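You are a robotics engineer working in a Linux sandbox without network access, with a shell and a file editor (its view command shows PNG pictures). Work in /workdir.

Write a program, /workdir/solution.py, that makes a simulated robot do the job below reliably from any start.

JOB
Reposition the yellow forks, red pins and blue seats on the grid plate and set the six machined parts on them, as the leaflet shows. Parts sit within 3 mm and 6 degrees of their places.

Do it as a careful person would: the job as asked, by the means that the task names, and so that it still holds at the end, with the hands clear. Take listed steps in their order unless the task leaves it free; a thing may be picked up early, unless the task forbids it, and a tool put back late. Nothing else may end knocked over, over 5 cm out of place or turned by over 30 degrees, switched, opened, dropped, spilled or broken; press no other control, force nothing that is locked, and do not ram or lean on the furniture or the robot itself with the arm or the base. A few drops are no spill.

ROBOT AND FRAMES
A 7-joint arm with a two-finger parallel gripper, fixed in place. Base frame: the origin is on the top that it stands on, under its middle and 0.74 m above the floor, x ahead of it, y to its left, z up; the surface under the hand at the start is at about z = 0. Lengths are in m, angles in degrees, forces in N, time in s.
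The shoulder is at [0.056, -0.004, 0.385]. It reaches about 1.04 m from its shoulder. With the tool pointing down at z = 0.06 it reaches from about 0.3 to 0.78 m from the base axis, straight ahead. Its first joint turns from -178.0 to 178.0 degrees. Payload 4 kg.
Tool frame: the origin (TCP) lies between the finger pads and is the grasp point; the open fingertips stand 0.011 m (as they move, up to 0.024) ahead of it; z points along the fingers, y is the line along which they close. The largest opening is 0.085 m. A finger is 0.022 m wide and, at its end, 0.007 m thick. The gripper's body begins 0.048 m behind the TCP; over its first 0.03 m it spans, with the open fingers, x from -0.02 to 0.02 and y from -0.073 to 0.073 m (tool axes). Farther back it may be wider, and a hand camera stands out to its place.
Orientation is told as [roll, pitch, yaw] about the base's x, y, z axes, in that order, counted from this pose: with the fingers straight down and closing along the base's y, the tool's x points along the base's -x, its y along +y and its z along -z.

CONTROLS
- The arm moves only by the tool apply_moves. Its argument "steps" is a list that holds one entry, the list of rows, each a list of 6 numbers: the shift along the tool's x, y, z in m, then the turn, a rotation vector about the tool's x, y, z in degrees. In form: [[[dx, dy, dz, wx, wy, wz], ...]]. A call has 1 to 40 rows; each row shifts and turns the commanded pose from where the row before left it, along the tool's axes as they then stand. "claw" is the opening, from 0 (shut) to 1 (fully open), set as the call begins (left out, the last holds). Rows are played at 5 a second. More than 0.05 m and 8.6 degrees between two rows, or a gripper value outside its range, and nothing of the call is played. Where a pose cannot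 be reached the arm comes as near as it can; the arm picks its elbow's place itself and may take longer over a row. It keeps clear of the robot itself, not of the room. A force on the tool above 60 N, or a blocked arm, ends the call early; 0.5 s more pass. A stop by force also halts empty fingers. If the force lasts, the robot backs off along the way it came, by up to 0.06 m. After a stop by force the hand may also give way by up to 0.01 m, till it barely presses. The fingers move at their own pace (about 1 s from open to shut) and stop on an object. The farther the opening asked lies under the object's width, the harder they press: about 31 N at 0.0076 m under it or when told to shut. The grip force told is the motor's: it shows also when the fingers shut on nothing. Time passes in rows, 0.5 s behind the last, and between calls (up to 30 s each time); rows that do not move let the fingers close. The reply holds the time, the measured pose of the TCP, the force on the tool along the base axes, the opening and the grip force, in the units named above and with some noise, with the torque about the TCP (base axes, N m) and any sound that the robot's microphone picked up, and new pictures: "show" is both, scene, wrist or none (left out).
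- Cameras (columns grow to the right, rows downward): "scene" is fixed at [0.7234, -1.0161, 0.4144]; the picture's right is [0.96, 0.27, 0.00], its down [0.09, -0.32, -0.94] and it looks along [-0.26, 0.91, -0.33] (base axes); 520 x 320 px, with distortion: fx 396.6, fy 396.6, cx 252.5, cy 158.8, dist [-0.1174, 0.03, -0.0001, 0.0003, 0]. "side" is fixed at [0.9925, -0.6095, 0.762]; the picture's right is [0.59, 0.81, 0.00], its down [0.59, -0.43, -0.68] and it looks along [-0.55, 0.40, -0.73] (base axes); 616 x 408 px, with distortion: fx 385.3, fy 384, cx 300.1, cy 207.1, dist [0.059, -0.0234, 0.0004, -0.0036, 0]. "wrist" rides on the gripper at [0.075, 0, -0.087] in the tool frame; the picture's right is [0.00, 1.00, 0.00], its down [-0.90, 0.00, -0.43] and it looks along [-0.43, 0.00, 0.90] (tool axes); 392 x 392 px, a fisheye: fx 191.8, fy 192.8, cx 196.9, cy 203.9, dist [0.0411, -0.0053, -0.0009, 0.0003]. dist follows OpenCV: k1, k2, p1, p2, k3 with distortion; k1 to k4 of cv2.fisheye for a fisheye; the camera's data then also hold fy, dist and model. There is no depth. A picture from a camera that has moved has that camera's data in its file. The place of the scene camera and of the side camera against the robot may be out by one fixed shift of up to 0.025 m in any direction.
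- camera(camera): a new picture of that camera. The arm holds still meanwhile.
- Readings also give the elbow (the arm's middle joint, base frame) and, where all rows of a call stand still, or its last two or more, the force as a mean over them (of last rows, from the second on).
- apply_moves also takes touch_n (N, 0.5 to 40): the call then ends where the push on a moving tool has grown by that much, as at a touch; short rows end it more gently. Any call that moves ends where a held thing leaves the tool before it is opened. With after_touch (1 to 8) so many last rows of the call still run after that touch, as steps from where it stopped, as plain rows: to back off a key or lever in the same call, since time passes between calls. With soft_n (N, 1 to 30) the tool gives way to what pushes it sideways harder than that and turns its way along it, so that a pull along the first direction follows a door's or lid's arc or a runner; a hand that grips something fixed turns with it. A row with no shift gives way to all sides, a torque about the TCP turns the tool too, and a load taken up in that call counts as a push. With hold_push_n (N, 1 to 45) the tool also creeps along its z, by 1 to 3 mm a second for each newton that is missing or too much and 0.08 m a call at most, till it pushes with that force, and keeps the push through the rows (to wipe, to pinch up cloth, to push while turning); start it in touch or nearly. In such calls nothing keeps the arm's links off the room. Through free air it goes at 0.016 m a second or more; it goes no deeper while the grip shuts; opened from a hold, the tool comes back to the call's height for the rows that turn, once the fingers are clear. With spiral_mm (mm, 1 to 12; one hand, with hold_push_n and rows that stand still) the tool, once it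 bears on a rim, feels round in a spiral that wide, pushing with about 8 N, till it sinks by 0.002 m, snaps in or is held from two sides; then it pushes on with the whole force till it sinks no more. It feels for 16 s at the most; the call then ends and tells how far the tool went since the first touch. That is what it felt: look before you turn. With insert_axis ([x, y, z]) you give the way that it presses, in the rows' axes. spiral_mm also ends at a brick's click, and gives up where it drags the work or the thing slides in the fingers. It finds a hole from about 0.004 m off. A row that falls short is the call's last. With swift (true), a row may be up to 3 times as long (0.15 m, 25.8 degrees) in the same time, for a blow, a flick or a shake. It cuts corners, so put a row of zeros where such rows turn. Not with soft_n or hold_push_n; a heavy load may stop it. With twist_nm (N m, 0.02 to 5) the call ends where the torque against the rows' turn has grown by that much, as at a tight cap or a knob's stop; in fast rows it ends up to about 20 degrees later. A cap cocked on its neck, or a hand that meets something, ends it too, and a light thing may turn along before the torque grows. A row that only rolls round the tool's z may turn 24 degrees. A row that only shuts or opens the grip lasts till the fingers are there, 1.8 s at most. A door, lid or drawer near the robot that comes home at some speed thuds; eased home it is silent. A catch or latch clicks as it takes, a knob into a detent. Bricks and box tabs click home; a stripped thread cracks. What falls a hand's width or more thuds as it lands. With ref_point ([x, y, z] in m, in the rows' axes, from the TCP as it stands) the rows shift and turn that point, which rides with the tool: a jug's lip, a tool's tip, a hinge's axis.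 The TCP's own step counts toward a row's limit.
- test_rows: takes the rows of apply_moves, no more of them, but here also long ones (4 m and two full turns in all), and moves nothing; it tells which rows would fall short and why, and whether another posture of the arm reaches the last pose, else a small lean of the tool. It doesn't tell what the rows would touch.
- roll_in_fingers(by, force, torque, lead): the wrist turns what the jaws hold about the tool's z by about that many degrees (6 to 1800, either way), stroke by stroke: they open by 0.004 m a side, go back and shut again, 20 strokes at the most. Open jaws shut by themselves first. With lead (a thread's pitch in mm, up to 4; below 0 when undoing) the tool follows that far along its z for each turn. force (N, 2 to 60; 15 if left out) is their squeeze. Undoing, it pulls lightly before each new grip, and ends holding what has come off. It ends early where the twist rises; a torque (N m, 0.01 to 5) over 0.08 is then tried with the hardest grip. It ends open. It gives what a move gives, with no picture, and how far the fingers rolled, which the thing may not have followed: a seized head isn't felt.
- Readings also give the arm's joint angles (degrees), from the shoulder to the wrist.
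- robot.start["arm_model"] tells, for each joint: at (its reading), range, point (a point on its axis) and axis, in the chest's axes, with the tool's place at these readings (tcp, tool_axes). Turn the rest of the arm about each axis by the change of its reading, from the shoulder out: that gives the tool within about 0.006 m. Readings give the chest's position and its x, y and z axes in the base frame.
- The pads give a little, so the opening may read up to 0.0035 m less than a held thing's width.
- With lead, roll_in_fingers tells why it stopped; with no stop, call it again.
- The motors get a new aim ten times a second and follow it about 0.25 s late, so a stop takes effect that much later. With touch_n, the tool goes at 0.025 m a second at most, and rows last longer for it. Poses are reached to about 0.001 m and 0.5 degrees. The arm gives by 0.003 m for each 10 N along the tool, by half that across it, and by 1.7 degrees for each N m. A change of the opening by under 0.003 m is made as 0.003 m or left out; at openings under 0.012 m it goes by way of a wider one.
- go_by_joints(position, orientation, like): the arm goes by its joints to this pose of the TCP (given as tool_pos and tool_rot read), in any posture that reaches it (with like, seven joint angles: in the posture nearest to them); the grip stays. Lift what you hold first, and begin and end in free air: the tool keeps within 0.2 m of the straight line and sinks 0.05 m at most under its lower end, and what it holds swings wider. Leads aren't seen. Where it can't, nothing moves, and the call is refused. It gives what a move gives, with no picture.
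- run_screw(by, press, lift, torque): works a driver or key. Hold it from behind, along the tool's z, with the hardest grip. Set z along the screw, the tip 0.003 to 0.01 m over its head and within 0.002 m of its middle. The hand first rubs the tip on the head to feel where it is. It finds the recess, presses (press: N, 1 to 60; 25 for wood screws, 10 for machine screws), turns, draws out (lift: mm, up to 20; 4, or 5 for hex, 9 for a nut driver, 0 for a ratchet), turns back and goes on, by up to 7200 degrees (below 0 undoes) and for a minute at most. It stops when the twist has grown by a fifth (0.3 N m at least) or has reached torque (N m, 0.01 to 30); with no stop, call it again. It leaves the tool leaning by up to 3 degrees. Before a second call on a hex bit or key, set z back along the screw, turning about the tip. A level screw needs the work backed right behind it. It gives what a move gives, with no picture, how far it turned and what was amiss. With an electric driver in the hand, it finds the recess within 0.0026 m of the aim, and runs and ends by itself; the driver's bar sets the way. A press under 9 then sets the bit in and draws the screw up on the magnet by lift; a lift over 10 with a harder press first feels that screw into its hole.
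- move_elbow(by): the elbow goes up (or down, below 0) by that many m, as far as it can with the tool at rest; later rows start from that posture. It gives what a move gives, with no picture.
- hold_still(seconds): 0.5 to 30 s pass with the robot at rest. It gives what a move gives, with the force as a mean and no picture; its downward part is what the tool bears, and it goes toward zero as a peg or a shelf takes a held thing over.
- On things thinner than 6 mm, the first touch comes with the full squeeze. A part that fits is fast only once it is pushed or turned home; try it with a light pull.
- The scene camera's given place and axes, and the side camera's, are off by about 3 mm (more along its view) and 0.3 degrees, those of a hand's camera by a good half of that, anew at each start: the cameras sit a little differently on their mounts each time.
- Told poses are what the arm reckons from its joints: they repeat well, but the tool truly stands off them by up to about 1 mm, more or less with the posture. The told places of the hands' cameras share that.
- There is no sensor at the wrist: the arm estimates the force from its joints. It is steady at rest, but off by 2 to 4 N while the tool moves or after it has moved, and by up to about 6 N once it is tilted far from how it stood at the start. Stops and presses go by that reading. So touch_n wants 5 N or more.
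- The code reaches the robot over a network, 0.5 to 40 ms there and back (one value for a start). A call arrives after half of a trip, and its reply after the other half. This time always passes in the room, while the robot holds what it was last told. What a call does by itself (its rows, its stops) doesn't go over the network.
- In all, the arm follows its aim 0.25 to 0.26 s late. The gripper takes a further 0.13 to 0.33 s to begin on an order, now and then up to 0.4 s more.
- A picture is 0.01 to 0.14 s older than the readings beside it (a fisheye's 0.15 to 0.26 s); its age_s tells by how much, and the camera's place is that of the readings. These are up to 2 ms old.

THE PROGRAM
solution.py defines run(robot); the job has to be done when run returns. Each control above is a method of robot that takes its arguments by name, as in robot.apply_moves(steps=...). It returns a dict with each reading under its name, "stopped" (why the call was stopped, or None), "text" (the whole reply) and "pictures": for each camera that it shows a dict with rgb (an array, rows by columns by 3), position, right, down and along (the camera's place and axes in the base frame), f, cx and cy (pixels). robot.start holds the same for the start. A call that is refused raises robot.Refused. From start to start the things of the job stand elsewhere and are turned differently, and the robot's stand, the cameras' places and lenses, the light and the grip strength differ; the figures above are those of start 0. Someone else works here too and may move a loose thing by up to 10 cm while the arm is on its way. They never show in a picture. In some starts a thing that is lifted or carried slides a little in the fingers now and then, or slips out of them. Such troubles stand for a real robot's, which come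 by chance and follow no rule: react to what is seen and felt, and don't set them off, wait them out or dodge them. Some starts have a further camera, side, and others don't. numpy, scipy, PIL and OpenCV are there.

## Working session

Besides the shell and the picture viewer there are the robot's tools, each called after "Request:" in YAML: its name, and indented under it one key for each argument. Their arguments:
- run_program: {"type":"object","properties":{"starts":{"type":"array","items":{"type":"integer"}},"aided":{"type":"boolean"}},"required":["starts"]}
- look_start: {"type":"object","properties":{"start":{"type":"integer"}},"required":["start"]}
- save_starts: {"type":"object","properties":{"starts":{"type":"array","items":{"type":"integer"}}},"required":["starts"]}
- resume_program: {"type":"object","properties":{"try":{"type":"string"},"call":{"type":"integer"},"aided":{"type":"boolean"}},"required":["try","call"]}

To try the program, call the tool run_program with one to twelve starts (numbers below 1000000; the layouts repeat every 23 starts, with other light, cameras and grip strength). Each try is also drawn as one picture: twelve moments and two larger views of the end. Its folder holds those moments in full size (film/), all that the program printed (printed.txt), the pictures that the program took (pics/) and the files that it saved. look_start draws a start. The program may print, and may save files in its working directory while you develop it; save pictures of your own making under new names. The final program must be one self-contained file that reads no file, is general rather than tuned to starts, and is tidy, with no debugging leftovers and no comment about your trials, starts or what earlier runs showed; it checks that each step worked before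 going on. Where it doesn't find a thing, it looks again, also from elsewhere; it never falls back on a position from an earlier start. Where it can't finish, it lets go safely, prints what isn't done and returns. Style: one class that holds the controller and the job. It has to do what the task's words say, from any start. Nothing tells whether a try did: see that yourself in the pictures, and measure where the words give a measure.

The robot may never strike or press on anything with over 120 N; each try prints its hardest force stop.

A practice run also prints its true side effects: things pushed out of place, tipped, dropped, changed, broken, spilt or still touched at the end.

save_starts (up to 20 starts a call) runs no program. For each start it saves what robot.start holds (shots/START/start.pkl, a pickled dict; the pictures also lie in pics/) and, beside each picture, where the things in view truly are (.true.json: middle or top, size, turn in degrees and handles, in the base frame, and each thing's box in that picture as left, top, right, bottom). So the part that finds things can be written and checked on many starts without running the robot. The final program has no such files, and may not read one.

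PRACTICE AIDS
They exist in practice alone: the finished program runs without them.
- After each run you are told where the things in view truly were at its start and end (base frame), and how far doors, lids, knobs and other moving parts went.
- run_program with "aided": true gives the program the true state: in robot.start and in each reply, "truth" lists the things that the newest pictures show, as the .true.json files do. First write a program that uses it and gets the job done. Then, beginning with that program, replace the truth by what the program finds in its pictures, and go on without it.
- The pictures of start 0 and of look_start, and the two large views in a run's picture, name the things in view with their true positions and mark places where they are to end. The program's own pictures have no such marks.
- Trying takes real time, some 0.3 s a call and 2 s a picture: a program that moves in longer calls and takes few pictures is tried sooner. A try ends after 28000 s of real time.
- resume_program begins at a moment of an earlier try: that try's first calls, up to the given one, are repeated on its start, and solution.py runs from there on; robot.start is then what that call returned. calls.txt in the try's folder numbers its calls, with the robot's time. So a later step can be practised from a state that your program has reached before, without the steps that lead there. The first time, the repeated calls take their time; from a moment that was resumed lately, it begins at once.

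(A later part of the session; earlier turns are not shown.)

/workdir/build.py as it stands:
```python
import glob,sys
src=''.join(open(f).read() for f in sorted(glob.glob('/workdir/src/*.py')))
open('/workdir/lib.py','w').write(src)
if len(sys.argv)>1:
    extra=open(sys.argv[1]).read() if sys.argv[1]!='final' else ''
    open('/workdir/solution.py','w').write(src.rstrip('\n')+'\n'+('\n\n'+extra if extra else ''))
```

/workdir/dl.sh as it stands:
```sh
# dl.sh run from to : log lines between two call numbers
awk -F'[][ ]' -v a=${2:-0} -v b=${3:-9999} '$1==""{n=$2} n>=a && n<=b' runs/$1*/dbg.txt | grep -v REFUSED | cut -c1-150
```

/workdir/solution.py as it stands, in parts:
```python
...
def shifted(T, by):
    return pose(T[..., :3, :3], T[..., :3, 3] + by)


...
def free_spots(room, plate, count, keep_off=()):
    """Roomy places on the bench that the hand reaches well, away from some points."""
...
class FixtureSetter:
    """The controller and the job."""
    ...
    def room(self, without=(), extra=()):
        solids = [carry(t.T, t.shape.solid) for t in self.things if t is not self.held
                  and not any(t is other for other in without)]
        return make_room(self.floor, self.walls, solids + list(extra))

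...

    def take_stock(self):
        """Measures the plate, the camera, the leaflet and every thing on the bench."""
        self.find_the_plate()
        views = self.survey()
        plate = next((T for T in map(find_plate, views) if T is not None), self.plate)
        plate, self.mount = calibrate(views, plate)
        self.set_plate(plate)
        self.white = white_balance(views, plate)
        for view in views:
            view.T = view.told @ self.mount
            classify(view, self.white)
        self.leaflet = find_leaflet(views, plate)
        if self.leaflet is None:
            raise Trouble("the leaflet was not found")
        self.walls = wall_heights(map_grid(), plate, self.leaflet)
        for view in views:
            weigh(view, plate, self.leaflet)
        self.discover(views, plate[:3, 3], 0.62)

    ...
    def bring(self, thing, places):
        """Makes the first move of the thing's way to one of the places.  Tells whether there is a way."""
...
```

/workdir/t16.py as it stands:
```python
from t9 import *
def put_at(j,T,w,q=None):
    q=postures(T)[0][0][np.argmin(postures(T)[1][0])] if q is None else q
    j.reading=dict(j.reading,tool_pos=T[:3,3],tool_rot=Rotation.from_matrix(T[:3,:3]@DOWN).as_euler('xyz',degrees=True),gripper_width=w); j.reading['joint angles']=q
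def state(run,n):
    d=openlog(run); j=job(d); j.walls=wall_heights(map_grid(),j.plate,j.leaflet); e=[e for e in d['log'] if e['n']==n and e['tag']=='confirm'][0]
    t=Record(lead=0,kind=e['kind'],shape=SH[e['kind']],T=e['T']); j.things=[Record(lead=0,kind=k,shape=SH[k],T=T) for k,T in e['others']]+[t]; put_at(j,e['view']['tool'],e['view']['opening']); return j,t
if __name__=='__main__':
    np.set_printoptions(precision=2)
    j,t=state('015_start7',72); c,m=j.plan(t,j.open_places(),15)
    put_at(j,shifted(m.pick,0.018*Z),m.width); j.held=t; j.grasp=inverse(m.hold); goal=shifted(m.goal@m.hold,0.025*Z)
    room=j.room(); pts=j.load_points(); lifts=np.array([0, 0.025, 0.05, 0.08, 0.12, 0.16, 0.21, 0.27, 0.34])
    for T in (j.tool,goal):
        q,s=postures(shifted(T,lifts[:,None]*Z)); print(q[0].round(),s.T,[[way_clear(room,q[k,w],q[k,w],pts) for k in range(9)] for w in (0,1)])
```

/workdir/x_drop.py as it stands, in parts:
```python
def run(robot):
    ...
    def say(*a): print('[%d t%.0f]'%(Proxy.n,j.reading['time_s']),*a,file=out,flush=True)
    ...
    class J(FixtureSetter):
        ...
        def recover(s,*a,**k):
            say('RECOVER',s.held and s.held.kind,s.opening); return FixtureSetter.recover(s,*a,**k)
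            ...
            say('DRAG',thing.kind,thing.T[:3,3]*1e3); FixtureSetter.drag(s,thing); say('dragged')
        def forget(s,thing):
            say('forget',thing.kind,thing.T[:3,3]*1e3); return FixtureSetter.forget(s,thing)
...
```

```bash
cd /workdir && python3 - <<'E'
s=open('x_dbg.py').read()
s=s.replace("DROP=0;","DROP=0; SIDE=0;") if 'SIDE' not in s else s
if 'def take_stock' not in s:
    s=s.replace("        def forget(s,thing):","""        def take_stock(s):
            FixtureSetter.take_stock(s)
            if SIDE and RNG.random()<SIDE:
                for _ in range(3):
                    bar=[t for t in s.things if t.kind=='tie bar'][0]
                    if abs(bar.T[2,1])>0.9: break
                    say('HARNESS lays the bar on its side')
                    try: s.recover() if s.held else s.bring(bar,[Record(on_plate=None,T=shifted(T,spot)) for spot in free_spots(s.room([bar]),s.plate,3) for T in bar.shape.ways[1].T[::2]])
                    except Trouble as e: say('harness',e)
        def forget(s,thing):""")
open('x_dbg.py','w').write(s)
E
sed 's/DROP=0; SIDE=0;/DROP=0.25; SIDE=0.4;/' x_dbg.py > x_drop.py; python3 build.py x_drop.py; grep -n "DROP=0" solution.py | cut -c1-150
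```

```text
2079:    LOG=[]; JL=[]; out=open('dbg.txt','w'); ST={}; DROP=0.25; SIDE=0.4; RNG=np.random.default_rng(int(abs(robot.start['tool_pos'][0])*1e4)+1)
```

Request:
run_program:
  starts: [69,70,71,72,73,74,75,76,77,78,79,80]
  aided: true

```text
start 69: the program ran to its end; ended at 870 s after 454 calls; force stops 0; side effects: none; picture: runs/025_start69/film.png
truly, at the start (base frame, m): yellow fork middle [0.406, -0.347, 0.018], turned 158.0 degrees; yellow fork middle [0.494, -0.363, 0.018], turned 58.0 degrees; red locating pin middle [0.661, -0.216, 0.031], turned -60.0 degrees; red locating pin middle [0.381, 0.068, 0.012], turned 53.0 degrees; red locating pin middle [0.424, -0.255, 0.024], turned 0.0 degrees; red locating pin middle [0.815, -0.209, 0.024], turned 173.0 degrees; blue seat middle [0.386, 0.125, 0.018], turned 133.0 degrees; blue seat middle [0.687, -0.073, 0.018], turned 69.0 degrees; blue seat middle [0.373, -0.198, 0.019], turned 137.0 degrees; brass shaft middle [0.292, 0.181, 0.012], turned -55.0 degrees; pillow block middle [0.324, 0.038, 0.022], turned 30.0 degrees; black tie bar middle [0.173, -0.025, 0.008], turned -50.0 degrees; brass bush middle [0.755, -0.405, 0.02], turned -8.0 degrees; steel bush middle [0.701, -0.358, 0.02], turned 176.0 degrees; nylon bush middle [0.861, -0.316, 0.02], turned -75.0 degrees; leaflet middle [0.785, 0.049, 0.133], turned -49.0 degrees
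truly, at the end (base frame, m): yellow fork middle [0.552, -0.065, 0.045], turned 45.0 degrees; yellow fork middle [0.473, 0.015, 0.045], turned -135.0 degrees; red locating pin middle [0.365, -0.089, 0.031], turned -59.0 degrees; red locating pin middle [0.534, -0.173, 0.031], turned 71.0 degrees; red locating pin middle [0.407, -0.131, 0.031], turned 14.0 degrees; red locating pin middle [0.449, -0.174, 0.031], turned 13.0 degrees; blue seat middle [0.661, -0.131, 0.025], turned 88.0 degrees; blue seat middle [0.747, -0.216, 0.025], turned -36.0 degrees; blue seat middle [0.661, -0.216, 0.025], turned -82.0 degrees; brass shaft middle [0.514, -0.025, 0.066], turned 135.0 degrees; pillow block middle [0.385, -0.109, 0.058], turned -46.0 degrees; black tie bar middle [0.493, -0.173, 0.044], turned 0.0 degrees; brass bush middle [0.661, -0.131, 0.052], turned -8.0 degrees; steel bush middle [0.661, -0.216, 0.052], turned -168.0 degrees; nylon bush middle [0.747, -0.217, 0.052], turned -91.0 degrees; leaflet middle [0.785, 0.049, 0.133], turned -49.0 degrees
Trying again: the pin slipped.
Trying again: the pin slipped.
Trying again: the seat slipped.
Trying again: the tie bar slipped.
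All is in place.

start 70: the program ran to its end; ended at 1035 s after 534 calls; force stops 0; side effects: none; picture: runs/025_start70/film.png
truly, at the start (base frame, m): yellow fork middle [0.3, -0.049, 0.045], turned 180.0 degrees; yellow fork middle [0.3, -0.109, 0.045], turned 180.0 degrees; red locating pin middle [0.706, -0.17, 0.024], turned 17.0 degrees; red locating pin middle [0.477, 0.065, 0.024], turned 94.0 degrees; red locating pin middle [0.384, 0.031, 0.024], turned 28.0 degrees; red locating pin middle [0.644, -0.323, 0.012], turned 0.0 degrees; blue seat middle [0.876, -0.087, 0.018], turned -148.0 degrees; blue seat middle [0.77, 0.085, 0.018], turned 151.0 degrees; blue seat middle [0.332, 0.154, 0.018], turned 172.0 degrees; brass shaft middle [0.769, -0.189, 0.012], turned -94.0 degrees; pillow block middle [0.882, -0.211, 0.022], turned 157.0 degrees; black tie bar middle [0.713, -0.077, 0.008], turned 94.0 degrees; brass bush middle [0.396, 0.105, 0.02], turned 91.0 degrees; steel bush middle [0.189, 0.115, 0.02], turned 44.0 degrees; nylon bush middle [0.21, -0.239, 0.02], turned 143.0 degrees; leaflet middle [0.471, -0.452, 0.133], turned -177.0 degrees
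truly, at the end (base frame, m): yellow fork middle [0.514, -0.195, 0.045], turned -90.0 degrees; yellow fork middle [0.626, -0.195, 0.045], turned 90.0 degrees; red locating pin middle [0.57, -0.045, 0.031], turned -104.0 degrees; red locating pin middle [0.51, -0.045, 0.031], turned 93.0 degrees; red locating pin middle [0.63, -0.045, 0.031], turned 177.0 degrees; red locating pin middle [0.45, -0.105, 0.031], turned -169.0 degrees; blue seat middle [0.27, -0.225, 0.025], turned 61.0 degrees; blue seat middle [0.33, -0.166, 0.025], turned -148.0 degrees; blue seat middle [0.39, -0.225, 0.025], turned 48.0 degrees; brass shaft middle [0.57, -0.194, 0.066], turned 0.0 degrees; pillow block middle [0.601, -0.044, 0.058], turned 180.0 degrees; black tie bar middle [0.48, -0.075, 0.044], turned -135.0 degrees; brass bush middle [0.39, -0.226, 0.052], turned -12.0 degrees; steel bush middle [0.33, -0.166, 0.052], turned -106.0 degrees; nylon bush middle [0.27, -0.225, 0.052], turned 53.0 degrees; leaflet middle [0.471, -0.452, 0.133], turned -177.0 degrees
Trying again: the fork slipped.
Trying again: the fork slipped.
Trying again: the fork slipped.
Trying again: the fork slipped.
Trying again: the fork slipped.
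Trying again: the nylon bush slipped.
All is in place.

start 71: the program ran to its end; ended at 2358 s after 1208 calls; force stops 0; side effects: fx pin1 on the floor; picture: runs/025_start71/film.png
truly, at the start (base frame, m): yellow fork middle [0.108, 0.407, 0.018], turned 108.0 degrees; yellow fork middle [0.3, 0.191, 0.045], turned 180.0 degrees; red locating pin middle [0.448, 0.027, 0.024], turned -89.0 degrees; red locating pin middle [0.715, 0.156, 0.024], turned -82.0 degrees; red locating pin middle [0.568, 0.018, 0.024], turned -18.0 degrees; red locating pin middle [0.521, 0.42, 0.024], turned -92.0 degrees; blue seat middle [0.453, 0.326, 0.019], turned 1.0 degrees; blue seat middle [0.689, 0.012, 0.019], turned 34.0 degrees; blue seat middle [0.359, 0.313, 0.018], turned 129.0 degrees; brass shaft middle [0.794, 0.054, 0.012], turned 102.0 degrees; pillow block middle [0.821, 0.178, 0.022], turned -159.0 degrees; black tie bar middle [0.784, 0.318, 0.008], turned -44.0 degrees; brass bush middle [0.054, 0.376, 0.02], turned -37.0 degrees; steel bush middle [0.202, 0.176, 0.02], turned -148.0 degrees; nylon bush middle [0.203, 0.093, 0.02], turned -161.0 degrees; leaflet middle [0.537, -0.129, 0.133], turned -177.0 degrees
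truly, at the end (base frame, m): yellow fork middle [0.626, 0.104, 0.045], turned 90.0 degrees; yellow fork middle [0.514, 0.105, 0.045], turned -90.0 degrees; red locating pin middle [0.63, 0.254, 0.031], turned 0.0 degrees; red locating pin middle [0.996, 0.903, -0.728], turned 41.0 degrees; red locating pin middle [0.45, 0.195, 0.031], turned 3.0 degrees; red locating pin middle [0.57, 0.255, 0.031], turned -110.0 degrees; blue seat middle [0.453, 0.326, 0.019], turned 1.0 degrees; blue seat middle [0.689, 0.012, 0.019], turned 34.0 degrees; blue seat middle [0.359, 0.313, 0.018], turned 129.0 degrees; brass shaft middle [0.794, 0.054, 0.012], turned 102.0 degrees; pillow block middle [0.821, 0.178, 0.022], turned -159.0 degrees; black tie bar middle [0.416, 0.44, 0.054], turned 6.0 degrees; brass bush middle [0.054, 0.376, 0.02], turned -37.0 degrees; steel bush middle [0.202, 0.176, 0.02], turned -148.0 degrees; nylon bush middle [0.203, 0.093, 0.02], turned -161.0 degrees; leaflet middle [0.537, -0.129, 0.133], turned -177.0 degrees
Trying again: the fork slipped.
Trying again: the fork slipped.
Trying again: the grip on the fork failed.
Trying again: the fork slipped.
Trying again: the fork slipped.
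Trying again: the pin slipped.
Trying again: the pin slipped.
Stopping: the pin would not go on.
Not done: pin at C1, seat at E4, seat at F3, seat at G4, pillow block at A1-B1, tie bar at C1-D2, shaft at A3-C4, brass bush at E4, steel bush at F3, nylon bush at G4

start 72: the program ran to its end; ended at 1710 s after 960 calls; force stops 0; side effects: none; picture: runs/025_start72/film.png
truly, at the start (base frame, m): yellow fork middle [0.221, 0.468, 0.018], turned 121.0 degrees; yellow fork middle [0.25, 0.241, 0.045], turned -180.0 degrees; red locating pin middle [0.168, 0.238, 0.024], turned -73.0 degrees; red locating pin middle [0.503, 0.078, 0.024], turned -12.0 degrees; red locating pin middle [0.466, 0.45, 0.024], turned 91.0 degrees; red locating pin middle [0.132, 0.393, 0.012], turned -56.0 degrees; blue seat middle [0.618, 0.446, 0.018], turned 2.0 degrees; blue seat middle [0.364, 0.379, 0.019], turned -2.0 degrees; blue seat middle [0.339, 0.069, 0.018], turned -19.0 degrees; brass shaft middle [0.82, 0.078, 0.012], turned 90.0 degrees; pillow block middle [0.7, 0.499, 0.022], turned -106.0 degrees; black tie bar middle [0.743, 0.208, 0.008], turned 166.0 degrees; brass bush middle [0.221, 0.376, 0.02], turned -17.0 degrees; steel bush middle [0.117, 0.431, 0.02], turned 7.0 degrees; nylon bush middle [0.098, 0.271, 0.02], turned -164.0 degrees; leaflet middle [0.369, -0.087, 0.133], turned 179.0 degrees
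truly, at the end (base frame, m): yellow fork middle [0.464, 0.155, 0.045], turned -90.0 degrees; yellow fork middle [0.576, 0.155, 0.045], turned 90.0 degrees; red locating pin middle [0.58, 0.305, 0.031], turned 108.0 degrees; red locating pin middle [0.52, 0.305, 0.031], turned -10.0 degrees; red locating pin middle [0.46, 0.305, 0.031], turned -84.0 degrees; red locating pin middle [0.4, 0.245, 0.031], turned 103.0 degrees; blue seat middle [0.22, 0.125, 0.025], turned -85.0 degrees; blue seat middle [0.28, 0.185, 0.025], turned -135.0 degrees; blue seat middle [0.34, 0.125, 0.025], turned -35.0 degrees; brass shaft middle [0.519, 0.154, 0.066], turned 180.0 degrees; pillow block middle [0.551, 0.306, 0.058], turned -180.0 degrees; black tie bar middle [0.431, 0.274, 0.044], turned -135.0 degrees; brass bush middle [0.341, 0.125, 0.052], turned -93.0 degrees; steel bush middle [0.28, 0.186, 0.052], turned 6.0 degrees; nylon bush middle [0.22, 0.126, 0.052], turned 107.0 degrees; leaflet middle [0.369, -0.089, 0.133], turned 179.0 degrees
Trying again: the arm did not get where it should.
Trying again: the grip on the fork failed.
Trying again: the fork slipped.
Trying again: the fork slipped.
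Trying again: the pin slipped.
Trying again: the pin slipped.
Trying again: the pin slipped.
Trying again: the pin slipped.
Trying again: the pin slipped.
Trying again: the seat slipped.
Trying again: the seat slipped.
Trying again: the seat slipped.
Trying again: the pillow block slipped.
Trying again: the pillow block slipped.
Trying again: the pillow block slipped.
Trying again: the tie bar slipped.
Trying again: the nylon bush slipped.
Trying again: the nylon bush slipped.
All is in place.

start 73: the program ran to its end; ended at 1391 s after 721 calls; force stops 0; side effects: none; picture: runs/025_start73/film.png
truly, at the start (base frame, m): yellow fork middle [0.3, 0.301, 0.045], turned 180.0 degrees; yellow fork middle [0.419, 0.052, 0.011], turned 0.0 degrees; red locating pin middle [0.217, 0.257, 0.024], turned 144.0 degrees; red locating pin middle [0.175, 0.166, 0.012], turned -93.0 degrees; red locating pin middle [0.58, 0.438, 0.024], turned 48.0 degrees; red locating pin middle [0.395, 0.357, 0.024], turned 5.0 degrees; blue seat middle [0.653, 0.051, 0.019], turned -1.0 degrees; blue seat middle [0.79, 0.275, 0.018], turned -6.0 degrees; blue seat middle [0.512, 0.412, 0.018], turned 19.0 degrees; brass shaft middle [0.874, 0.171, 0.012], turned 132.0 degrees; pillow block middle [0.783, -0.024, 0.022], turned -154.0 degrees; black tie bar middle [0.813, 0.338, 0.008], turned 178.0 degrees; brass bush middle [0.09, 0.27, 0.02], turned -145.0 degrees; steel bush middle [0.401, 0.433, 0.02], turned 16.0 degrees; nylon bush middle [0.34, 0.392, 0.02], turned -167.0 degrees
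truly, at the end (base frame, m): yellow fork middle [0.514, 0.155, 0.045], turned -90.0 degrees; yellow fork middle [0.626, 0.155, 0.045], turned 90.0 degrees; red locating pin middle [0.57, 0.304, 0.031], turned -54.0 degrees; red locating pin middle [0.63, 0.304, 0.031], turned -97.0 degrees; red locating pin middle [0.451, 0.245, 0.031], turned 78.0 degrees; red locating pin middle [0.511, 0.305, 0.031], turned 79.0 degrees; blue seat middle [0.33, 0.185, 0.025], turned -147.0 degrees; blue seat middle [0.391, 0.125, 0.025], turned -169.0 degrees; blue seat middle [0.27, 0.125, 0.025], turned 83.0 degrees; brass shaft middle [0.572, 0.155, 0.066], turned -180.0 degrees; pillow block middle [0.599, 0.304, 0.058], turned 0.0 degrees; black tie bar middle [0.481, 0.275, 0.044], turned 45.0 degrees; brass bush middle [0.39, 0.125, 0.052], turned -166.0 degrees; steel bush middle [0.331, 0.185, 0.052], turned 32.0 degrees; nylon bush middle [0.269, 0.125, 0.052], turned -124.0 degrees; leaflet middle [0.431, -0.087, 0.133], turned 177.0 degrees
Trying again: the arm did not get where it should.
Trying again: the fork slipped.
Trying again: the pin slipped.
Trying again: the seat slipped.
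Trying again: the pillow block slipped.
Trying again: the tie bar slipped.
Trying again: the shaft slipped.
Trying again: the brass bush slipped.
Trying again: the brass bush slipped.
Trying again: the nylon bush slipped.
Trying again: the nylon bush slipped.
All is in place.

start 74: the program ran to its end; ended at 997 s after 516 calls; force stops 0; side effects: none; picture: runs/025_start74/film.png
truly, at the start (base frame, m): yellow fork middle [0.823, 0.212, 0.018], turned -77.0 degrees; yellow fork middle [0.714, 0.136, 0.028], turned 19.0 degrees; red locating pin middle [0.263, 0.513, 0.024], turned -46.0 degrees; red locating pin middle [0.225, 0.171, 0.012], turned -90.0 degrees; red locating pin middle [0.378, 0.104, 0.012], turned 0.0 degrees; red locating pin middle [0.264, 0.225, 0.024], turned 42.0 degrees; blue seat middle [0.606, 0.432, 0.018], turned 33.0 degrees; blue seat middle [0.366, 0.051, 0.018], turned 54.0 degrees; blue seat middle [0.462, 0.449, 0.019], turned -2.0 degrees; brass shaft middle [0.075, 0.261, 0.012], turned 1.0 degrees; pillow block middle [0.187, 0.533, 0.022], turned -71.0 degrees; black tie bar middle [0.262, 0.003, 0.008], turned 143.0 degrees; brass bush middle [0.515, 0.146, 0.02], turned -161.0 degrees; steel bush middle [0.826, 0.33, 0.02], turned 16.0 degrees; nylon bush middle [0.855, 0.128, 0.02], turned 168.0 degrees; leaflet middle [0.519, 0.6, 0.133], turned -4.0 degrees
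truly, at the end (base frame, m): yellow fork middle [0.324, 0.345, 0.045], turned -91.0 degrees; yellow fork middle [0.436, 0.345, 0.045], turned 90.0 degrees; red locating pin middle [0.44, 0.195, 0.031], turned -93.0 degrees; red locating pin middle [0.5, 0.255, 0.031], turned -5.0 degrees; red locating pin middle [0.38, 0.195, 0.031], turned -94.0 degrees; red locating pin middle [0.32, 0.196, 0.031], turned 24.0 degrees; blue seat middle [0.68, 0.375, 0.025], turned -62.0 degrees; blue seat middle [0.559, 0.375, 0.025], turned 27.0 degrees; blue seat middle [0.619, 0.315, 0.025], turned -168.0 degrees; brass shaft middle [0.38, 0.345, 0.066], turned 180.0 degrees; pillow block middle [0.35, 0.196, 0.058], turned 180.0 degrees; black tie bar middle [0.471, 0.225, 0.044], turned -135.0 degrees; brass bush middle [0.559, 0.374, 0.052], turned -149.0 degrees; steel bush middle [0.619, 0.315, 0.052], turned -30.0 degrees; nylon bush middle [0.681, 0.375, 0.052], turned -175.0 degrees; leaflet middle [0.519, 0.6, 0.133], turned -4.0 degrees
Trying again: the fork slipped.
Trying again: the pin slipped.
Trying again: the pin slipped.
Trying again: the tie bar slipped.
All is in place.

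start 75: the program ran to its end; ended at 1096 s after 602 calls; force stops 0; side effects: none; picture: runs/025_start75/film.png
truly, at the start (base frame, m): yellow fork middle [0.683, 0.001, 0.018], turned -48.0 degrees; yellow fork middle [0.75, 0.159, 0.045], turned 0.0 degrees; red locating pin middle [0.49, 0.0, 0.012], turned 19.0 degrees; red locating pin middle [0.655, 0.364, 0.012], turned -5.0 degrees; red locating pin middle [0.618, 0.03, 0.012], turned 117.0 degrees; red locating pin middle [0.863, 0.115, 0.024], turned -120.0 degrees; blue seat middle [0.384, 0.024, 0.019], turned 176.0 degrees; blue seat middle [0.374, 0.329, 0.018], turned 179.0 degrees; blue seat middle [0.582, 0.349, 0.019], turned -3.0 degrees; brass shaft middle [0.262, 0.441, 0.012], turned 26.0 degrees; pillow block middle [0.322, 0.151, 0.022], turned 95.0 degrees; black tie bar middle [0.265, 0.033, 0.008], turned -80.0 degrees; brass bush middle [0.791, -0.069, 0.02], turned 178.0 degrees; steel bush middle [0.928, 0.052, 0.02], turned 8.0 degrees; nylon bush middle [0.926, 0.168, 0.02], turned -23.0 degrees; leaflet middle [0.609, 0.509, 0.133], turned 0.0 degrees
truly, at the end (base frame, m): yellow fork middle [0.536, 0.246, 0.045], turned 90.0 degrees; yellow fork middle [0.424, 0.246, 0.045], turned -90.0 degrees; red locating pin middle [0.539, 0.095, 0.031], turned 170.0 degrees; red locating pin middle [0.6, 0.155, 0.031], turned -123.0 degrees; red locating pin middle [0.42, 0.095, 0.031], turned 52.0 degrees; red locating pin middle [0.48, 0.095, 0.031], turned -14.0 degrees; blue seat middle [0.659, 0.275, 0.025], turned -52.0 degrees; blue seat middle [0.78, 0.275, 0.025], turned 49.0 degrees; blue seat middle [0.72, 0.215, 0.025], turned -116.0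 degrees; brass shaft middle [0.48, 0.245, 0.066], turned -180.0 degrees; pillow block middle [0.451, 0.095, 0.058], turned 0.0 degrees; black tie bar middle [0.569, 0.125, 0.044], turned -135.0 degrees; brass bush middle [0.659, 0.274, 0.052], turned 134.0 degrees; steel bush middle [0.72, 0.215, 0.052], turned -7.0 degrees; nylon bush middle [0.78, 0.275, 0.052], turned -54.0 degrees; leaflet middle [0.609, 0.509, 0.133], turned 0.0 degrees
Trying again: the grip on the fork failed.
Trying again: the pin slipped.
Trying again: the seat slipped.
Trying again: the seat slipped.
Trying again: the seat slipped.
Trying again: the pillow block slipped.
Trying again: the tie bar slipped.
Trying again: the shaft slipped.
Trying again: the shaft slipped.
All is in place.

start 76: the program ran to its end; ended at 964 s after 496 calls; force stops 0; side effects: none; picture: runs/025_start76/film.png
truly, at the start (base frame, m): yellow fork middle [0.364, 0.214, 0.018], turned 176.0 degrees; yellow fork middle [0.431, 0.065, 0.045], turned -135.0 degrees; red locating pin middle [0.662, 0.053, 0.024], turned -62.0 degrees; red locating pin middle [0.628, 0.451, 0.024], turned 179.0 degrees; red locating pin middle [0.475, 0.275, 0.024], turned 11.0 degrees; red locating pin middle [0.349, 0.146, 0.012], turned -33.0 degrees; blue seat middle [0.825, 0.191, 0.019], turned 47.0 degrees; blue seat middle [0.561, 0.374, 0.018], turned 67.0 degrees; blue seat middle [0.258, 0.163, 0.018], turned -52.0 degrees; brass shaft middle [0.826, 0.402, 0.012], turned 151.0 degrees; pillow block middle [0.457, 0.378, 0.022], turned -54.0 degrees; black tie bar middle [0.548, 0.49, 0.008], turned 174.0 degrees; brass bush middle [0.325, -0.053, 0.02], turned -131.0 degrees; steel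 bush middle [0.317, 0.038, 0.02], turned -129.0 degrees; nylon bush middle [0.226, -0.02, 0.02], turned -108.0 degrees; leaflet middle [0.734, -0.076, 0.133], turned -136.0 degrees
truly, at the end (base frame, m): yellow fork middle [0.643, 0.155, 0.045], turned -45.0 degrees; yellow fork middle [0.722, 0.234, 0.045], turned 135.0 degrees; red locating pin middle [0.618, 0.343, 0.031], turned -125.0 degrees; red locating pin middle [0.534, 0.258, 0.031], turned 104.0 degrees; red locating pin middle [0.576, 0.301, 0.031], turned 105.0 degrees; red locating pin middle [0.534, 0.173, 0.031], turned 108.0 degrees; blue seat middle [0.492, -0.039, 0.025], turned -57.0 degrees; blue seat middle [0.491, 0.046, 0.025], turned -156.0 degrees; blue seat middle [0.576, 0.046, 0.025], turned 154.0 degrees; brass shaft middle [0.683, 0.194, 0.066], turned -135.0 degrees; pillow block middle [0.597, 0.322, 0.058], turned 45.0 degrees; black tie bar middle [0.534, 0.215, 0.044], turned 91.0 degrees; brass bush middle [0.576, 0.045, 0.052], turned 124.0 degrees; steel bush middle [0.492, 0.045, 0.052], turned 125.0 degrees; nylon bush middle [0.492, -0.039, 0.052], turned 119.0 degrees; leaflet middle [0.734, -0.076, 0.133], turned -136.0 degrees
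Trying again: the fork slipped.
Trying again: the fork slipped.
Trying again: the pin slipped.
Trying again: the pin slipped.
Trying again: the seat slipped.
All is in place.

start 77: the program ran to its end; ended at 1034 s after 550 calls; force stops 0; side effects: none; picture: runs/025_start77/film.png
truly, at the start (base frame, m): yellow fork middle [0.7, -0.251, 0.045], turned 0.0 degrees; yellow fork middle [0.578, -0.34, 0.018], turned 103.0 degrees; red locating pin middle [0.372, -0.373, 0.024], turned 150.0 degrees; red locating pin middle [0.495, -0.022, 0.024], turned 122.0 degrees; red locating pin middle [0.68, -0.324, 0.024], turned -90.0 degrees; red locating pin middle [0.473, -0.361, 0.024], turned 49.0 degrees; blue seat middle [0.331, -0.004, 0.019], turned 5.0 degrees; blue seat middle [0.669, -0.002, 0.019], turned 1.0 degrees; blue seat middle [0.61, -0.135, 0.025], turned 0.0 degrees; brass shaft middle [0.106, -0.233, 0.012], turned -18.0 degrees; pillow block middle [0.2, -0.078, 0.022], turned 117.0 degrees; black tie bar middle [0.311, -0.445, 0.008], turned -106.0 degrees; brass bush middle [0.803, -0.222, 0.02], turned 128.0 degrees; steel bush middle [0.862, -0.382, 0.02], turned -142.0 degrees; nylon bush middle [0.873, -0.22, 0.02], turned -24.0 degrees
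truly, at the end (base frame, m): yellow fork middle [0.374, -0.105, 0.045], turned -90.0 degrees; yellow fork middle [0.486, -0.105, 0.045], turned 90.0 degrees; red locating pin middle [0.37, -0.255, 0.031], turned 117.0 degrees; red locating pin middle [0.491, -0.255, 0.031], turned 56.0 degrees; red locating pin middle [0.431, -0.255, 0.031], turned 46.0 degrees; red locating pin middle [0.55, -0.195, 0.031], turned -105.0 degrees; blue seat middle [0.73, -0.075, 0.025], turned -127.0 degrees; blue seat middle [0.61, -0.075, 0.025], turned -150.0 degrees; blue seat middle [0.67, -0.135, 0.025], turned -34.0 degrees; brass shaft middle [0.429, -0.106, 0.066], turned 0.0 degrees; pillow block middle [0.401, -0.255, 0.058], turned -180.0 degrees; black tie bar middle [0.52, -0.225, 0.044], turned -135.0 degrees; brass bush middle [0.61, -0.074, 0.052], turned -143.0 degrees; steel bush middle [0.67, -0.134, 0.052], turned -98.0 degrees; nylon bush middle [0.73, -0.075, 0.052], turned -106.0 degrees; leaflet middle [0.638, 0.14, 0.133], turned 6.0 degrees
Trying again: the pin slipped.
Trying again: the pin slipped.
Trying again: the seat slipped.
Trying again: the grip on the seat failed.
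Trying again: the seat slipped.
Trying again: the seat slipped.
Trying again: the nylon bush slipped.
Trying again: the grip on the nylon bush failed.
Trying again: the grip on the nylon bush failed.
All is in place.

start 78: the program ran to its end; ended at 1284 s after 665 calls; force stops 0; side effects: none; picture: runs/025_start78/film.png
truly, at the start (base frame, m): yellow fork middle [0.75, 0.199, 0.045], turned 0.0 degrees; yellow fork middle [0.98, 0.1, 0.018], turned -56.0 degrees; red locating pin middle [0.311, 0.239, 0.024], turned -14.0 degrees; red locating pin middle [0.316, 0.158, 0.024], turned 7.0 degrees; red locating pin middle [0.532, 0.114, 0.012], turned 175.0 degrees; red locating pin middle [0.643, 0.124, 0.024], turned 92.0 degrees; blue seat middle [0.578, 0.429, 0.018], turned 40.0 degrees; blue seat middle [0.196, 0.391, 0.018], turned -12.0 degrees; blue seat middle [0.738, 0.446, 0.019], turned 6.0 degrees; brass shaft middle [0.218, 0.256, 0.012], turned -168.0 degrees; pillow block middle [0.299, 0.384, 0.022], turned -145.0 degrees; black tie bar middle [0.577, 0.049, 0.008], turned -61.0 degrees; brass bush middle [0.785, 0.046, 0.02], turned 150.0 degrees; steel bush middle [0.671, 0.075, 0.02], turned 81.0 degrees; nylon bush middle [0.855, 0.204, 0.02], turned 170.0 degrees
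truly, at the end (base frame, m): yellow fork middle [0.424, 0.345, 0.045], turned -90.0 degrees; yellow fork middle [0.536, 0.345, 0.045], turned 90.0 degrees; red locating pin middle [0.42, 0.195, 0.031], turned -92.0 degrees; red locating pin middle [0.48, 0.195, 0.031], turned -122.0 degrees; red locating pin middle [0.54, 0.195, 0.031], turned -18.0 degrees; red locating pin middle [0.6, 0.255, 0.031], turned -112.0 degrees; blue seat middle [0.66, 0.375, 0.025], turned 25.0 degrees; blue seat middle [0.72, 0.315, 0.025], turned -35.0 degrees; blue seat middle [0.78, 0.376, 0.025], turned -37.0 degrees; brass shaft middle [0.48, 0.344, 0.066], turned -180.0 degrees; pillow block middle [0.451, 0.195, 0.058], turned 179.0 degrees; black tie bar middle [0.57, 0.225, 0.044], turned -135.0 degrees; brass bush middle [0.66, 0.375, 0.052], turned 106.0 degrees; steel bush middle [0.72, 0.315, 0.052], turned 46.0 degrees; nylon bush middle [0.779, 0.376, 0.052], turned 138.0 degrees; leaflet middle [0.726, 0.591, 0.133], turned -2.0 degrees
Trying again: the grip on the fork failed.
Trying again: the fork slipped.
Trying again: the fork slipped.
Trying again: the fork slipped.
Trying again: the pin slipped.
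Trying again: the pin slipped.
Trying again: the pin slipped.
Trying again: the pin slipped.
Trying again: the seat slipped.
Trying again: the steel bush slipped.
All is in place.

start 79: the program ran to its end; ended at 1193 s after 619 calls; force stops 0; side effects: none; picture: runs/025_start79/film.png
truly, at the start (base frame, m): yellow fork middle [0.35, 0.201, 0.045], turned -180.0 degrees; yellow fork middle [0.337, 0.277, 0.041], turned 132.0 degrees; red locating pin middle [0.666, -0.024, 0.024], turned 107.0 degrees; red locating pin middle [0.533, 0.301, 0.024], turned -13.0 degrees; red locating pin middle [0.738, 0.185, 0.024], turned 126.0 degrees; red locating pin middle [0.542, 0.391, 0.024], turned -166.0 degrees; blue seat middle [0.497, -0.049, 0.019], turned 3.0 degrees; blue seat middle [0.426, 0.265, 0.018], turned 67.0 degrees; blue seat middle [0.408, -0.029, 0.018], turned -33.0 degrees; brass shaft middle [0.876, 0.13, 0.012], turned -86.0 degrees; pillow block middle [0.783, 0.067, 0.022], turned 67.0 degrees; black tie bar middle [0.777, 0.306, 0.008], turned 144.0 degrees; brass bush middle [0.149, 0.268, 0.02], turned -122.0 degrees; steel bush middle [0.182, 0.159, 0.02], turned 177.0 degrees; nylon bush middle [0.282, -0.033, 0.02], turned 120.0 degrees; leaflet middle [0.406, -0.188, 0.133], turned -175.0 degrees
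truly, at the end (base frame, m): yellow fork middle [0.676, 0.055, 0.045], turned 90.0 degrees; yellow fork middle [0.564, 0.055, 0.045], turned -90.0 degrees; red locating pin middle [0.62, 0.205, 0.031], turned 105.0 degrees; red locating pin middle [0.56, 0.205, 0.031], turned -38.0 degrees; red locating pin middle [0.68, 0.205, 0.031], turned 127.0 degrees; red locating pin middle [0.5, 0.145, 0.031], turned -154.0 degrees; blue seat middle [0.38, 0.085, 0.025], turned 43.0 degrees; blue seat middle [0.32, 0.025, 0.025], turned -27.0 degrees; blue seat middle [0.44, 0.025, 0.025], turned -30.0 degrees; brass shaft middle [0.619, 0.055, 0.066], turned -180.0 degrees; pillow block middle [0.65, 0.206, 0.058], turned 180.0 degrees; black tie bar middle [0.53, 0.176, 0.044], turned 45.0 degrees; brass bush middle [0.441, 0.025, 0.052], turned -105.0 degrees; steel bush middle [0.381, 0.085, 0.052], turned -31.0 degrees; nylon bush middle [0.32, 0.026, 0.052], turned 148.0 degrees; leaflet middle [0.406, -0.188, 0.133], turned -175.0 degrees
Trying again: the fork slipped.
Trying again: the fork slipped.
Trying again: the fork slipped.
Trying again: the fork slipped.
Trying again: the pin slipped.
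Trying again: the pin slipped.
Trying again: the pin slipped.
Trying again: the seat slipped.
Trying again: the seat slipped.
Trying again: the seat slipped.
Trying again: the seat slipped.
Trying again: the seat slipped.
Trying again: the steel bush slipped.
All is in place.

start 80: the program ran to its end; ended at 784 s after 408 calls; force stops 0; side effects: none; picture: runs/025_start80/film.png
truly, at the start (base frame, m): yellow fork middle [0.35, 0.251, 0.045], turned 180.0 degrees; yellow fork middle [0.35, 0.191, 0.045], turned 180.0 degrees; red locating pin middle [0.506, -0.001, 0.012], turned 178.0 degrees; red locating pin middle [0.543, 0.373, 0.024], turned -163.0 degrees; red locating pin middle [0.637, -0.007, 0.012], turned -180.0 degrees; red locating pin middle [0.269, 0.022, 0.024], turned 16.0 degrees; blue seat middle [0.453, -0.004, 0.019], turned 3.0 degrees; blue seat middle [0.735, -0.012, 0.018], turned -41.0 degrees; blue seat middle [0.301, 0.315, 0.018], turned -145.0 degrees; brass shaft middle [0.721, 0.317, 0.012], turned -175.0 degrees; pillow block middle [0.86, 0.103, 0.022], turned -15.0 degrees; black tie bar middle [0.772, 0.412, 0.008], turned -10.0 degrees; brass bush middle [0.382, 0.365, 0.02], turned 53.0 degrees; steel bush middle [0.253, 0.12, 0.02], turned 161.0 degrees; nylon bush middle [0.221, 0.329, 0.02], turned 145.0 degrees; leaflet middle [0.432, -0.123, 0.133], turned 178.0 degrees
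truly, at the end (base frame, m): yellow fork middle [0.564, 0.105, 0.045], turned -90.0 degrees; yellow fork middle [0.676, 0.105, 0.045], turned 90.0 degrees; red locating pin middle [0.56, 0.255, 0.031], turned 156.0 degrees; red locating pin middle [0.621, 0.255, 0.031], turned 168.0 degrees; red locating pin middle [0.5, 0.195, 0.031], turned -70.0 degrees; red locating pin middle [0.681, 0.255, 0.031], turned 169.0 degrees; blue seat middle [0.38, 0.135, 0.025], turned -107.0 degrees; blue seat middle [0.32, 0.075, 0.025], turned 136.0 degrees; blue seat middle [0.44, 0.075, 0.025], turned -172.0 degrees; brass shaft middle [0.62, 0.106, 0.066], turned -180.0 degrees; pillow block middle [0.651, 0.255, 0.058], turned 0.0 degrees; black tie bar middle [0.531, 0.226, 0.044], turned 45.0 degrees; brass bush middle [0.44, 0.075, 0.052], turned -69.0 degrees; steel bush middle [0.38, 0.136, 0.052], turned -121.0 degrees; nylon bush middle [0.321, 0.075, 0.052], turned 104.0 degrees; leaflet middle [0.432, -0.123, 0.133], turned 178.0 degrees
Trying again: the pin slipped.
Trying again: the brass bush slipped.
Trying again: the steel bush slipped.
All is in place.
```

```bash
cd /workdir; for d in runs/025_*; do echo "== $d drops $(grep -c DROPPED $d/dbg.txt) slips $(grep -c slipped $d/dbg.txt)"; grep -E 'POSTURE|DRAG|SHORT|HARNESS|push False|RECOVER [a-z].* 0\.0[1-9]|grip on|not get|no clear|no grip|END' $d/dbg.txt | cut -c1-140 | head -8; done; grep -n "pin" runs/025_start71/dbg.txt | grep -vE "SEARCH|searched" | tail -22 | cut -c1-150
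```

```text
== runs/025_start69 drops 4 slips 4
[454 t870] END real 1307 cpu 180
== runs/025_start70 drops 6 slips 6
[79 t185] RECOVER fork 0.014
[125 t268] RECOVER fork 0.068
[513 t986] POSTURE [-70.7  21.5   4.1 129.9  61.5   2.4 -81. ] [-71.9  21.6   2.5 130.   70.9   2.7 -90.3]
[534 t1035] END real 1539 cpu 238
== runs/025_start71 drops 6 slips 7
[24 t59] HARNESS lays the bar on its side
[42 t120] HARNESS lays the bar on its side
[53 t139] HARNESS lays the bar on its side
[101 t229] RECOVER fork 0.068
*** Trying again: the grip on the fork failed.
[180 t397] RECOVER fork 0.0448
[1208 t2358] END real 2672 cpu 490
== runs/025_start72 drops 14 slips 18
[34 t58] HARNESS lays the bar on its side
[50 t114] HARNESS lays the bar on its side
[50 t114] RECOVER tie bar 0.022
[58 t124] HARNESS lays the bar on its side
[69 t143] RECOVER tie bar 0.0147
*** Trying again: the arm did not get where it should.
[72 t148] RECOVER tie bar 0.0147
*** Trying again: the grip on the fork failed.
== runs/025_start73 drops 8 slips 11
[26 t55] HARNESS lays the bar on its side
[43 t121] HARNESS lays the bar on its side
[60 t160] HARNESS lays the bar on its side
[60 t160] RECOVER tie bar 0.0148
[117 t289] push False 21.4s [ 0.2 -0.9  6.2] F [-1.8 11.4  5.2]
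*** Trying again: the arm did not get where it should.
[120 t294] RECOVER fork 0.014
[147 t354] RECOVER fork 0.0679
== runs/025_start74 drops 4 slips 4
[516 t997] END real 1422 cpu 219
== runs/025_start75 drops 8 slips 8
*** Trying again: the grip on the fork failed.
[143 t301] RECOVER pin 0.0205
[260 t501] RECOVER seat 0.0382
[602 t1096] END real 1508 cpu 208
== runs/025_start76 drops 5 slips 5
[344 t719] RECOVER seat 0.0377
[496 t964] END real 1322 cpu 172
== runs/025_start77 drops 4 slips 7
[22 t49] HARNESS lays the bar on its side
[43 t109] HARNESS lays the bar on its side
[57 t135] POSTURE [ -42.4   69.1    3.2   70.1   33.9   78.9 -141. ] [ -43.6   72.8    0.    64.5   33.2   86.7 -152.1]
[57 t140] HARNESS lays the bar on its side
[240 t491] RECOVER seat 0.0376
*** Trying again: the grip on the seat failed.
[298 t611] RECOVER seat 0.0336
[439 t839] POSTURE [ -13.3   70.1   -5.1   52.6 -154.2  -30.4  145. ] [ -11.3   69.9    0.    52.4 -162.7  -29.9  149.8]
== runs/025_start78 drops 5 slips 10
[28 t59] HARNESS lays the bar on its side
[47 t122] HARNESS lays the bar on its side
[56 t140] HARNESS lays the bar on its side
*** Trying again: the grip on the fork failed.
[136 t295] POSTURE [ -9.   85.4   1.3  43.8  80.6 -43.7 -56.3] [-37.9  49.4   0.  106.9 132.7 -82.9 -18.6]
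[136 t296] RECOVER fork 0.0492
[162 t346] RECOVER fork 0.0403
[186 t407] RECOVER fork 0.0799
== runs/025_start79 drops 9 slips 13
[32 t96] POSTURE [  4.5  53.5   0.5  76.   -9.5  52.1 -75.3] [  0.4  56.9   0.   69.7  -9.3  53.7 -84.8]
[76 t184] POSTURE [  7.   47.3  -2.9 112.1  -1.8  -7.6 -11.1] [ 28.1  61.8  -0.5  92.2 -68.6 -58.5 -77.1]
[76 t186] RECOVER fork 0.048
[103 t240] RECOVER fork 0.068
[231 t503] RECOVER pin 0.0236
[250 t538] POSTURE [ 62.1  50.8   0.6 112.8 -59.7 -29.9  10. ] [ 59.   48.4   0.  125.9 -91.4 -67.5   6.2]
[437 t884] RECOVER seat 0.0112
[572 t1124] RECOVER steel bush 0.0328
== runs/025_start80 drops 3 slips 3
[70 t161] RECOVER pin 0.0216
[315 t635] RECOVER brass bush 0.0337
[361 t718] RECOVER steel bush 0.0328
[408 t784] END real 1171 cpu 154
87:[277 t599] forget pin [567.1  16.6  -0.3]
90:[289 t622] confirm pin q 0.36 moved 2.9 3.3 err [-1.9  0.9 -3.1] tilt 90/67  lead 0.40
91:[293 t638] confirm pin q 0.42 moved 4.0 3.3 err [ 0.2 -2.5 -3.2] tilt 90/67  lead 0.07
92:[293 t638] forget pin [564.6   5.3  11.9]
95:[301 t656] confirm pin q 0.55 moved 0.7 2.0 err [-1.   0.  -0.7] tilt 68/67  lead 0.37
96:[305 t668] confirm pin q 0.55 moved 1.8 3.1 err [ 0.5 -1.  -1. ] tilt 69/67  lead 0.61
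97:[305 t668] PICK pin [566.8   1.8   5.5] tilt 1 w 24 open 33 -> bench tilt 23
101:[322 t697] confirm pin q 0.54 moved 1.0 0.9 err [-0.3 -0.3 -0.2] tilt 90/90  
102:[327 t711] confirm pin q 0.66 moved 1.5 0.2 err [ 1.1 -0.7 -0.2] tilt 90/90  
103:[327 t711] PICK pin [285.9 407.   11.8] tilt 22 w 24 open 33 -> ['D2'] tilt 68
106:[342 t738] confirm pin q 0.59 moved 1.3 0.7 err [-0.2  0.1 -0.7] tilt 0/0 PLACED 
107:[347 t750] confirm pin q 0.76 moved 0.6 1.1 err [-0.5 -0.  -0.9] tilt 0/0  
108:[347 t750] PICK pin [520.5 420.   -0.3] tilt 0 w 24 open 33 -> ['B1'] tilt 0
111:[359 t766] confirm pin q 0.79 moved 0.8 0.6 err [-0.2  0.1 -0.7] tilt 0/0 PLACED 
112:[361 t770] confirm pin q 0.82 moved 1.1 0.1 err [-1.2 -0.5 -0.9] tilt 0/0  
113:[361 t770] PICK pin [713.8 155.5  -0.3] tilt 0 w 24 open 33 -> ['C1'] tilt 0
114:[368 t776] DROPPED pin [532.8 249.4 124.3]
115:*** Trying again: the pin slipped.
116:[368 t781] RECOVER pin 0.0
117:[369 t783] forget pin [713.8 155.5  -0.3]
164:*** Stopping: the pin would not go on.
165:*** Not done: pin at C1, seat at E4, seat at F3, seat at G4, pillow block at A1-B1, tie bar at C1-D2, shaft at A3-C4, brass bush at E4, steel bush
```

```bash
cd /workdir && sh dl.sh 025_start72 30 135; echo; sh dl.sh 025_start73 24 160
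```

```text
[34 t58] HARNESS lays the bar on its side
[39 t91] confirm tie bar q 0.65 moved 1.9 0.5 err [-0.6 -2.  -0.5] tilt 0/0  
[39 t91] PICK tie bar [742.4 206.   -0. ] tilt 60 w 22 open 31 -> bench tilt 30
[50 t110] DROPPED tie bar [349.6 496.4  74.2]
[50 t114] harness the tie bar slipped
[50 t114] HARNESS lays the bar on its side
[50 t114] RECOVER tie bar 0.022
[57 t124] lowered [342.3 505.5  83. ] [ 0.3 -0.2 -7.9]
[58 t124] confirm tie bar q 0.85 moved 3.4 0.7 err [ 3.2 -0.4 -0.3] tilt 90/90  
[58 t124] HARNESS lays the bar on its side
[62 t133] confirm tie bar q 0.89 moved 2.3 0.2 err [ 1.   0.4 -0.3] tilt 90/90  
[62 t133] PICK tie bar [350.5 506.4  53.7] tilt 38 w 15 open 25 -> bench tilt 53
[69 t139] DROPPED tie bar [358.7 492.5 116.6]
[69 t143] harness the tie bar slipped
[69 t143] RECOVER tie bar 0.0147
*** Trying again: the arm did not get where it should.
[72 t148] RECOVER tie bar 0.0147
[79 t157] lowered [356.7 479.8 102.4] [ 0.2  0.2 13.2]
[80 t157] confirm tie bar q 0.84 moved 1.5 0.3 err [ 0.8  0.  -0.3] tilt 90/90  
[84 t166] confirm fork q 0.78 moved 1.1 0.4 err [ 1.   0.3 -0.2] tilt 90/90  
[84 t166] PICK fork [254.4 487.6  22. ] tilt 15 w 68 open 85 -> ['C3', 'C4'] tilt 75
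[89 t177] forget fork [254.4 487.6  22. ]
[89 t177] SEARCH ['fork']
[95 t186] searched; missing []
*** Trying again: the grip on the fork failed.
[99 t198] confirm fork q 0.68 moved 0.8 0.1 err [ 1.   0.2 -0.2] tilt 90/90  
[99 t198] PICK fork [255.4 489.9  22. ] tilt 0 w 68 open 78 -> bench tilt 0
[110 t218] lowered [276.2 455.8  20.8] [0.2 0.5 1.2]
[111 t218] confirm fork q 0.76 moved 2.4 0.2 err [ 1.3  0.6 -0.2] tilt 90/90  
[116 t231] confirm fork q 0.79 moved 2.3 0.0 err [-0.9 -0.1 -0.2] tilt 90/90  
[116 t231] PICK fork [302.9 429.3  22. ] tilt 60 w 68 open 78 -> ['A3', 'A4'] tilt 30
[131 t256] grasp w 67.9 [-1.9  0.4 -0. ] [ 0.2 -0.5 -0.1] err [ 1.4 -1.5  2.5] tilt 1/3
[134 t260] STOP apply_moves stopped in row 5: it sank and bears again, or is held from two sides; the commanded pose i
[134 t267] push False 11.7s [-1.4  1.1  4.1] F [ 0.5  2.3 -0.5]

[26 t55] HARNESS lays the bar on its side
[28 t87] confirm tie bar q 0.83 moved 1.0 0.3 err [-0.5 -0.8 -0.5] tilt 0/0  
[30 t93] confirm tie bar q 0.82 moved 0.8 0.0 err [ 0.3 -0.8 -0.5] tilt 0/0  
[30 t93] PICK tie bar [813.3 337.2  -0. ] tilt 30 w 22 open 31 -> bench tilt 60
[42 t121] lowered [327.  512.  102.4] [-0.5 -0.1  0.1]
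[43 t121] confirm tie bar q 0.85 moved 0.6 0.3 err [ 1.   0.5 -0.3] tilt 90/90  
[43 t121] HARNESS lays the bar on its side
[48 t134] confirm tie bar q 0.86 moved 0.6 2.4 err [ 0.5  0.2 -0.3] tilt 90/90  
[48 t134] PICK tie bar [354.  511.9  53.7] tilt 38 w 15 open 25 -> bench tilt 53
[60 t156] DROPPED tie bar [219.2 464.4  24.7]
[60 t160] harness the tie bar slipped
[60 t160] HARNESS lays the bar on its side
[60 t160] RECOVER tie bar 0.0148
[67 t172] lowered [170.9 465.4  45.7] [ -0.3   0.  -20.2]
[68 t172] confirm tie bar q 0.71 moved 4.1 0.4 err [-3.4  0.9 -0.1] tilt 90/90  
[72 t184] confirm fork q 0.70 moved 0.5 1.0 err [-0.3 -0.8 -0.2] tilt 113/113  
[72 t184] PICK fork [418.6  87.6  21.7] tilt 14 w 68 open 78 -> bench tilt 15
[83 t204] lowered [294.7 490.7  23.8] [0.3 0.3 1.1]
[84 t204] confirm fork q 0.76 moved 0.4 0.6 err [-0.2 -0.7 -0.2] tilt 113/113  
[89 t217] confirm fork q 0.82 moved 1.4 1.4 err [-0.   0.3 -1.1] tilt 112/113  
[89 t217] PICK fork [327.2 522.9  19.8] tilt 44 w 68 open 78 -> ['A3', 'A4'] tilt 68
[98 t240] grasp w 67.9 [-1.1  0.3 -0.8] [-0.1 -0.6 -0.2] err [-0.6 -0.2 -1.3] tilt 0/1
[100 t244] push True 4.9s [ 0.4  0.3 -1.4] F [ 0.  -2.9  3.9]
[104 t248] confirm fork q 0.72 moved 1.3 0.4 err [-0.4 -0.8 -0.4] tilt 0/0 PLACED 
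[106 t254] confirm fork q 0.74 moved 0.8 0.0 err [-0.8 -0.2 -0.7] tilt 0/0  
[106 t254] PICK fork [299.2 305.    6.5] tilt 7 w 14 open 23 -> ['C3', 'C4'] tilt 8
[114 t267] grasp w 14.0 [ 0.1  0.2 -0.1] [ 0.1  0.3 -0. ] err [ 0.1 -1.9  0.3] tilt 0/0
[117 t289] push False 21.4s [ 0.2 -0.9  6.2] F [-1.8 11.4  5.2]
[119 t290] grasp w 14.0 [2.8 0.  9.2] [-0.6 10.9  0.4] err [ 0.  -1.8  0.5] tilt 11/9
*** Trying again: the arm did not get where it should.
[120 t294] RECOVER fork 0.014
[129 t307] lowered [313.1 476.2  81.8] [ -0.6   0.6 -17.8]
[130 t307] confirm fork q 0.06 moved 5.8 4.1 err [-38.5  -8.1  19.9] tilt 5/90  
[130 t307] forget fork [296.7 463.4   0.2]
[130 t307] SEARCH ['fork']
[132 t312] searched; missing []
[136 t326] confirm fork q 0.77 moved 1.4 0.1 err [ 0.7 -1.6 -0.2] tilt 90/90  
[136 t326] PICK fork [308.  466.4  22. ] tilt 22 w 68 open 78 -> ['C3', 'C4'] tilt 68
[147 t350] DROPPED fork [510.1 154.3  79.6]
*** Trying again: the fork slipped.
[147 t354] RECOVER fork 0.0679
```

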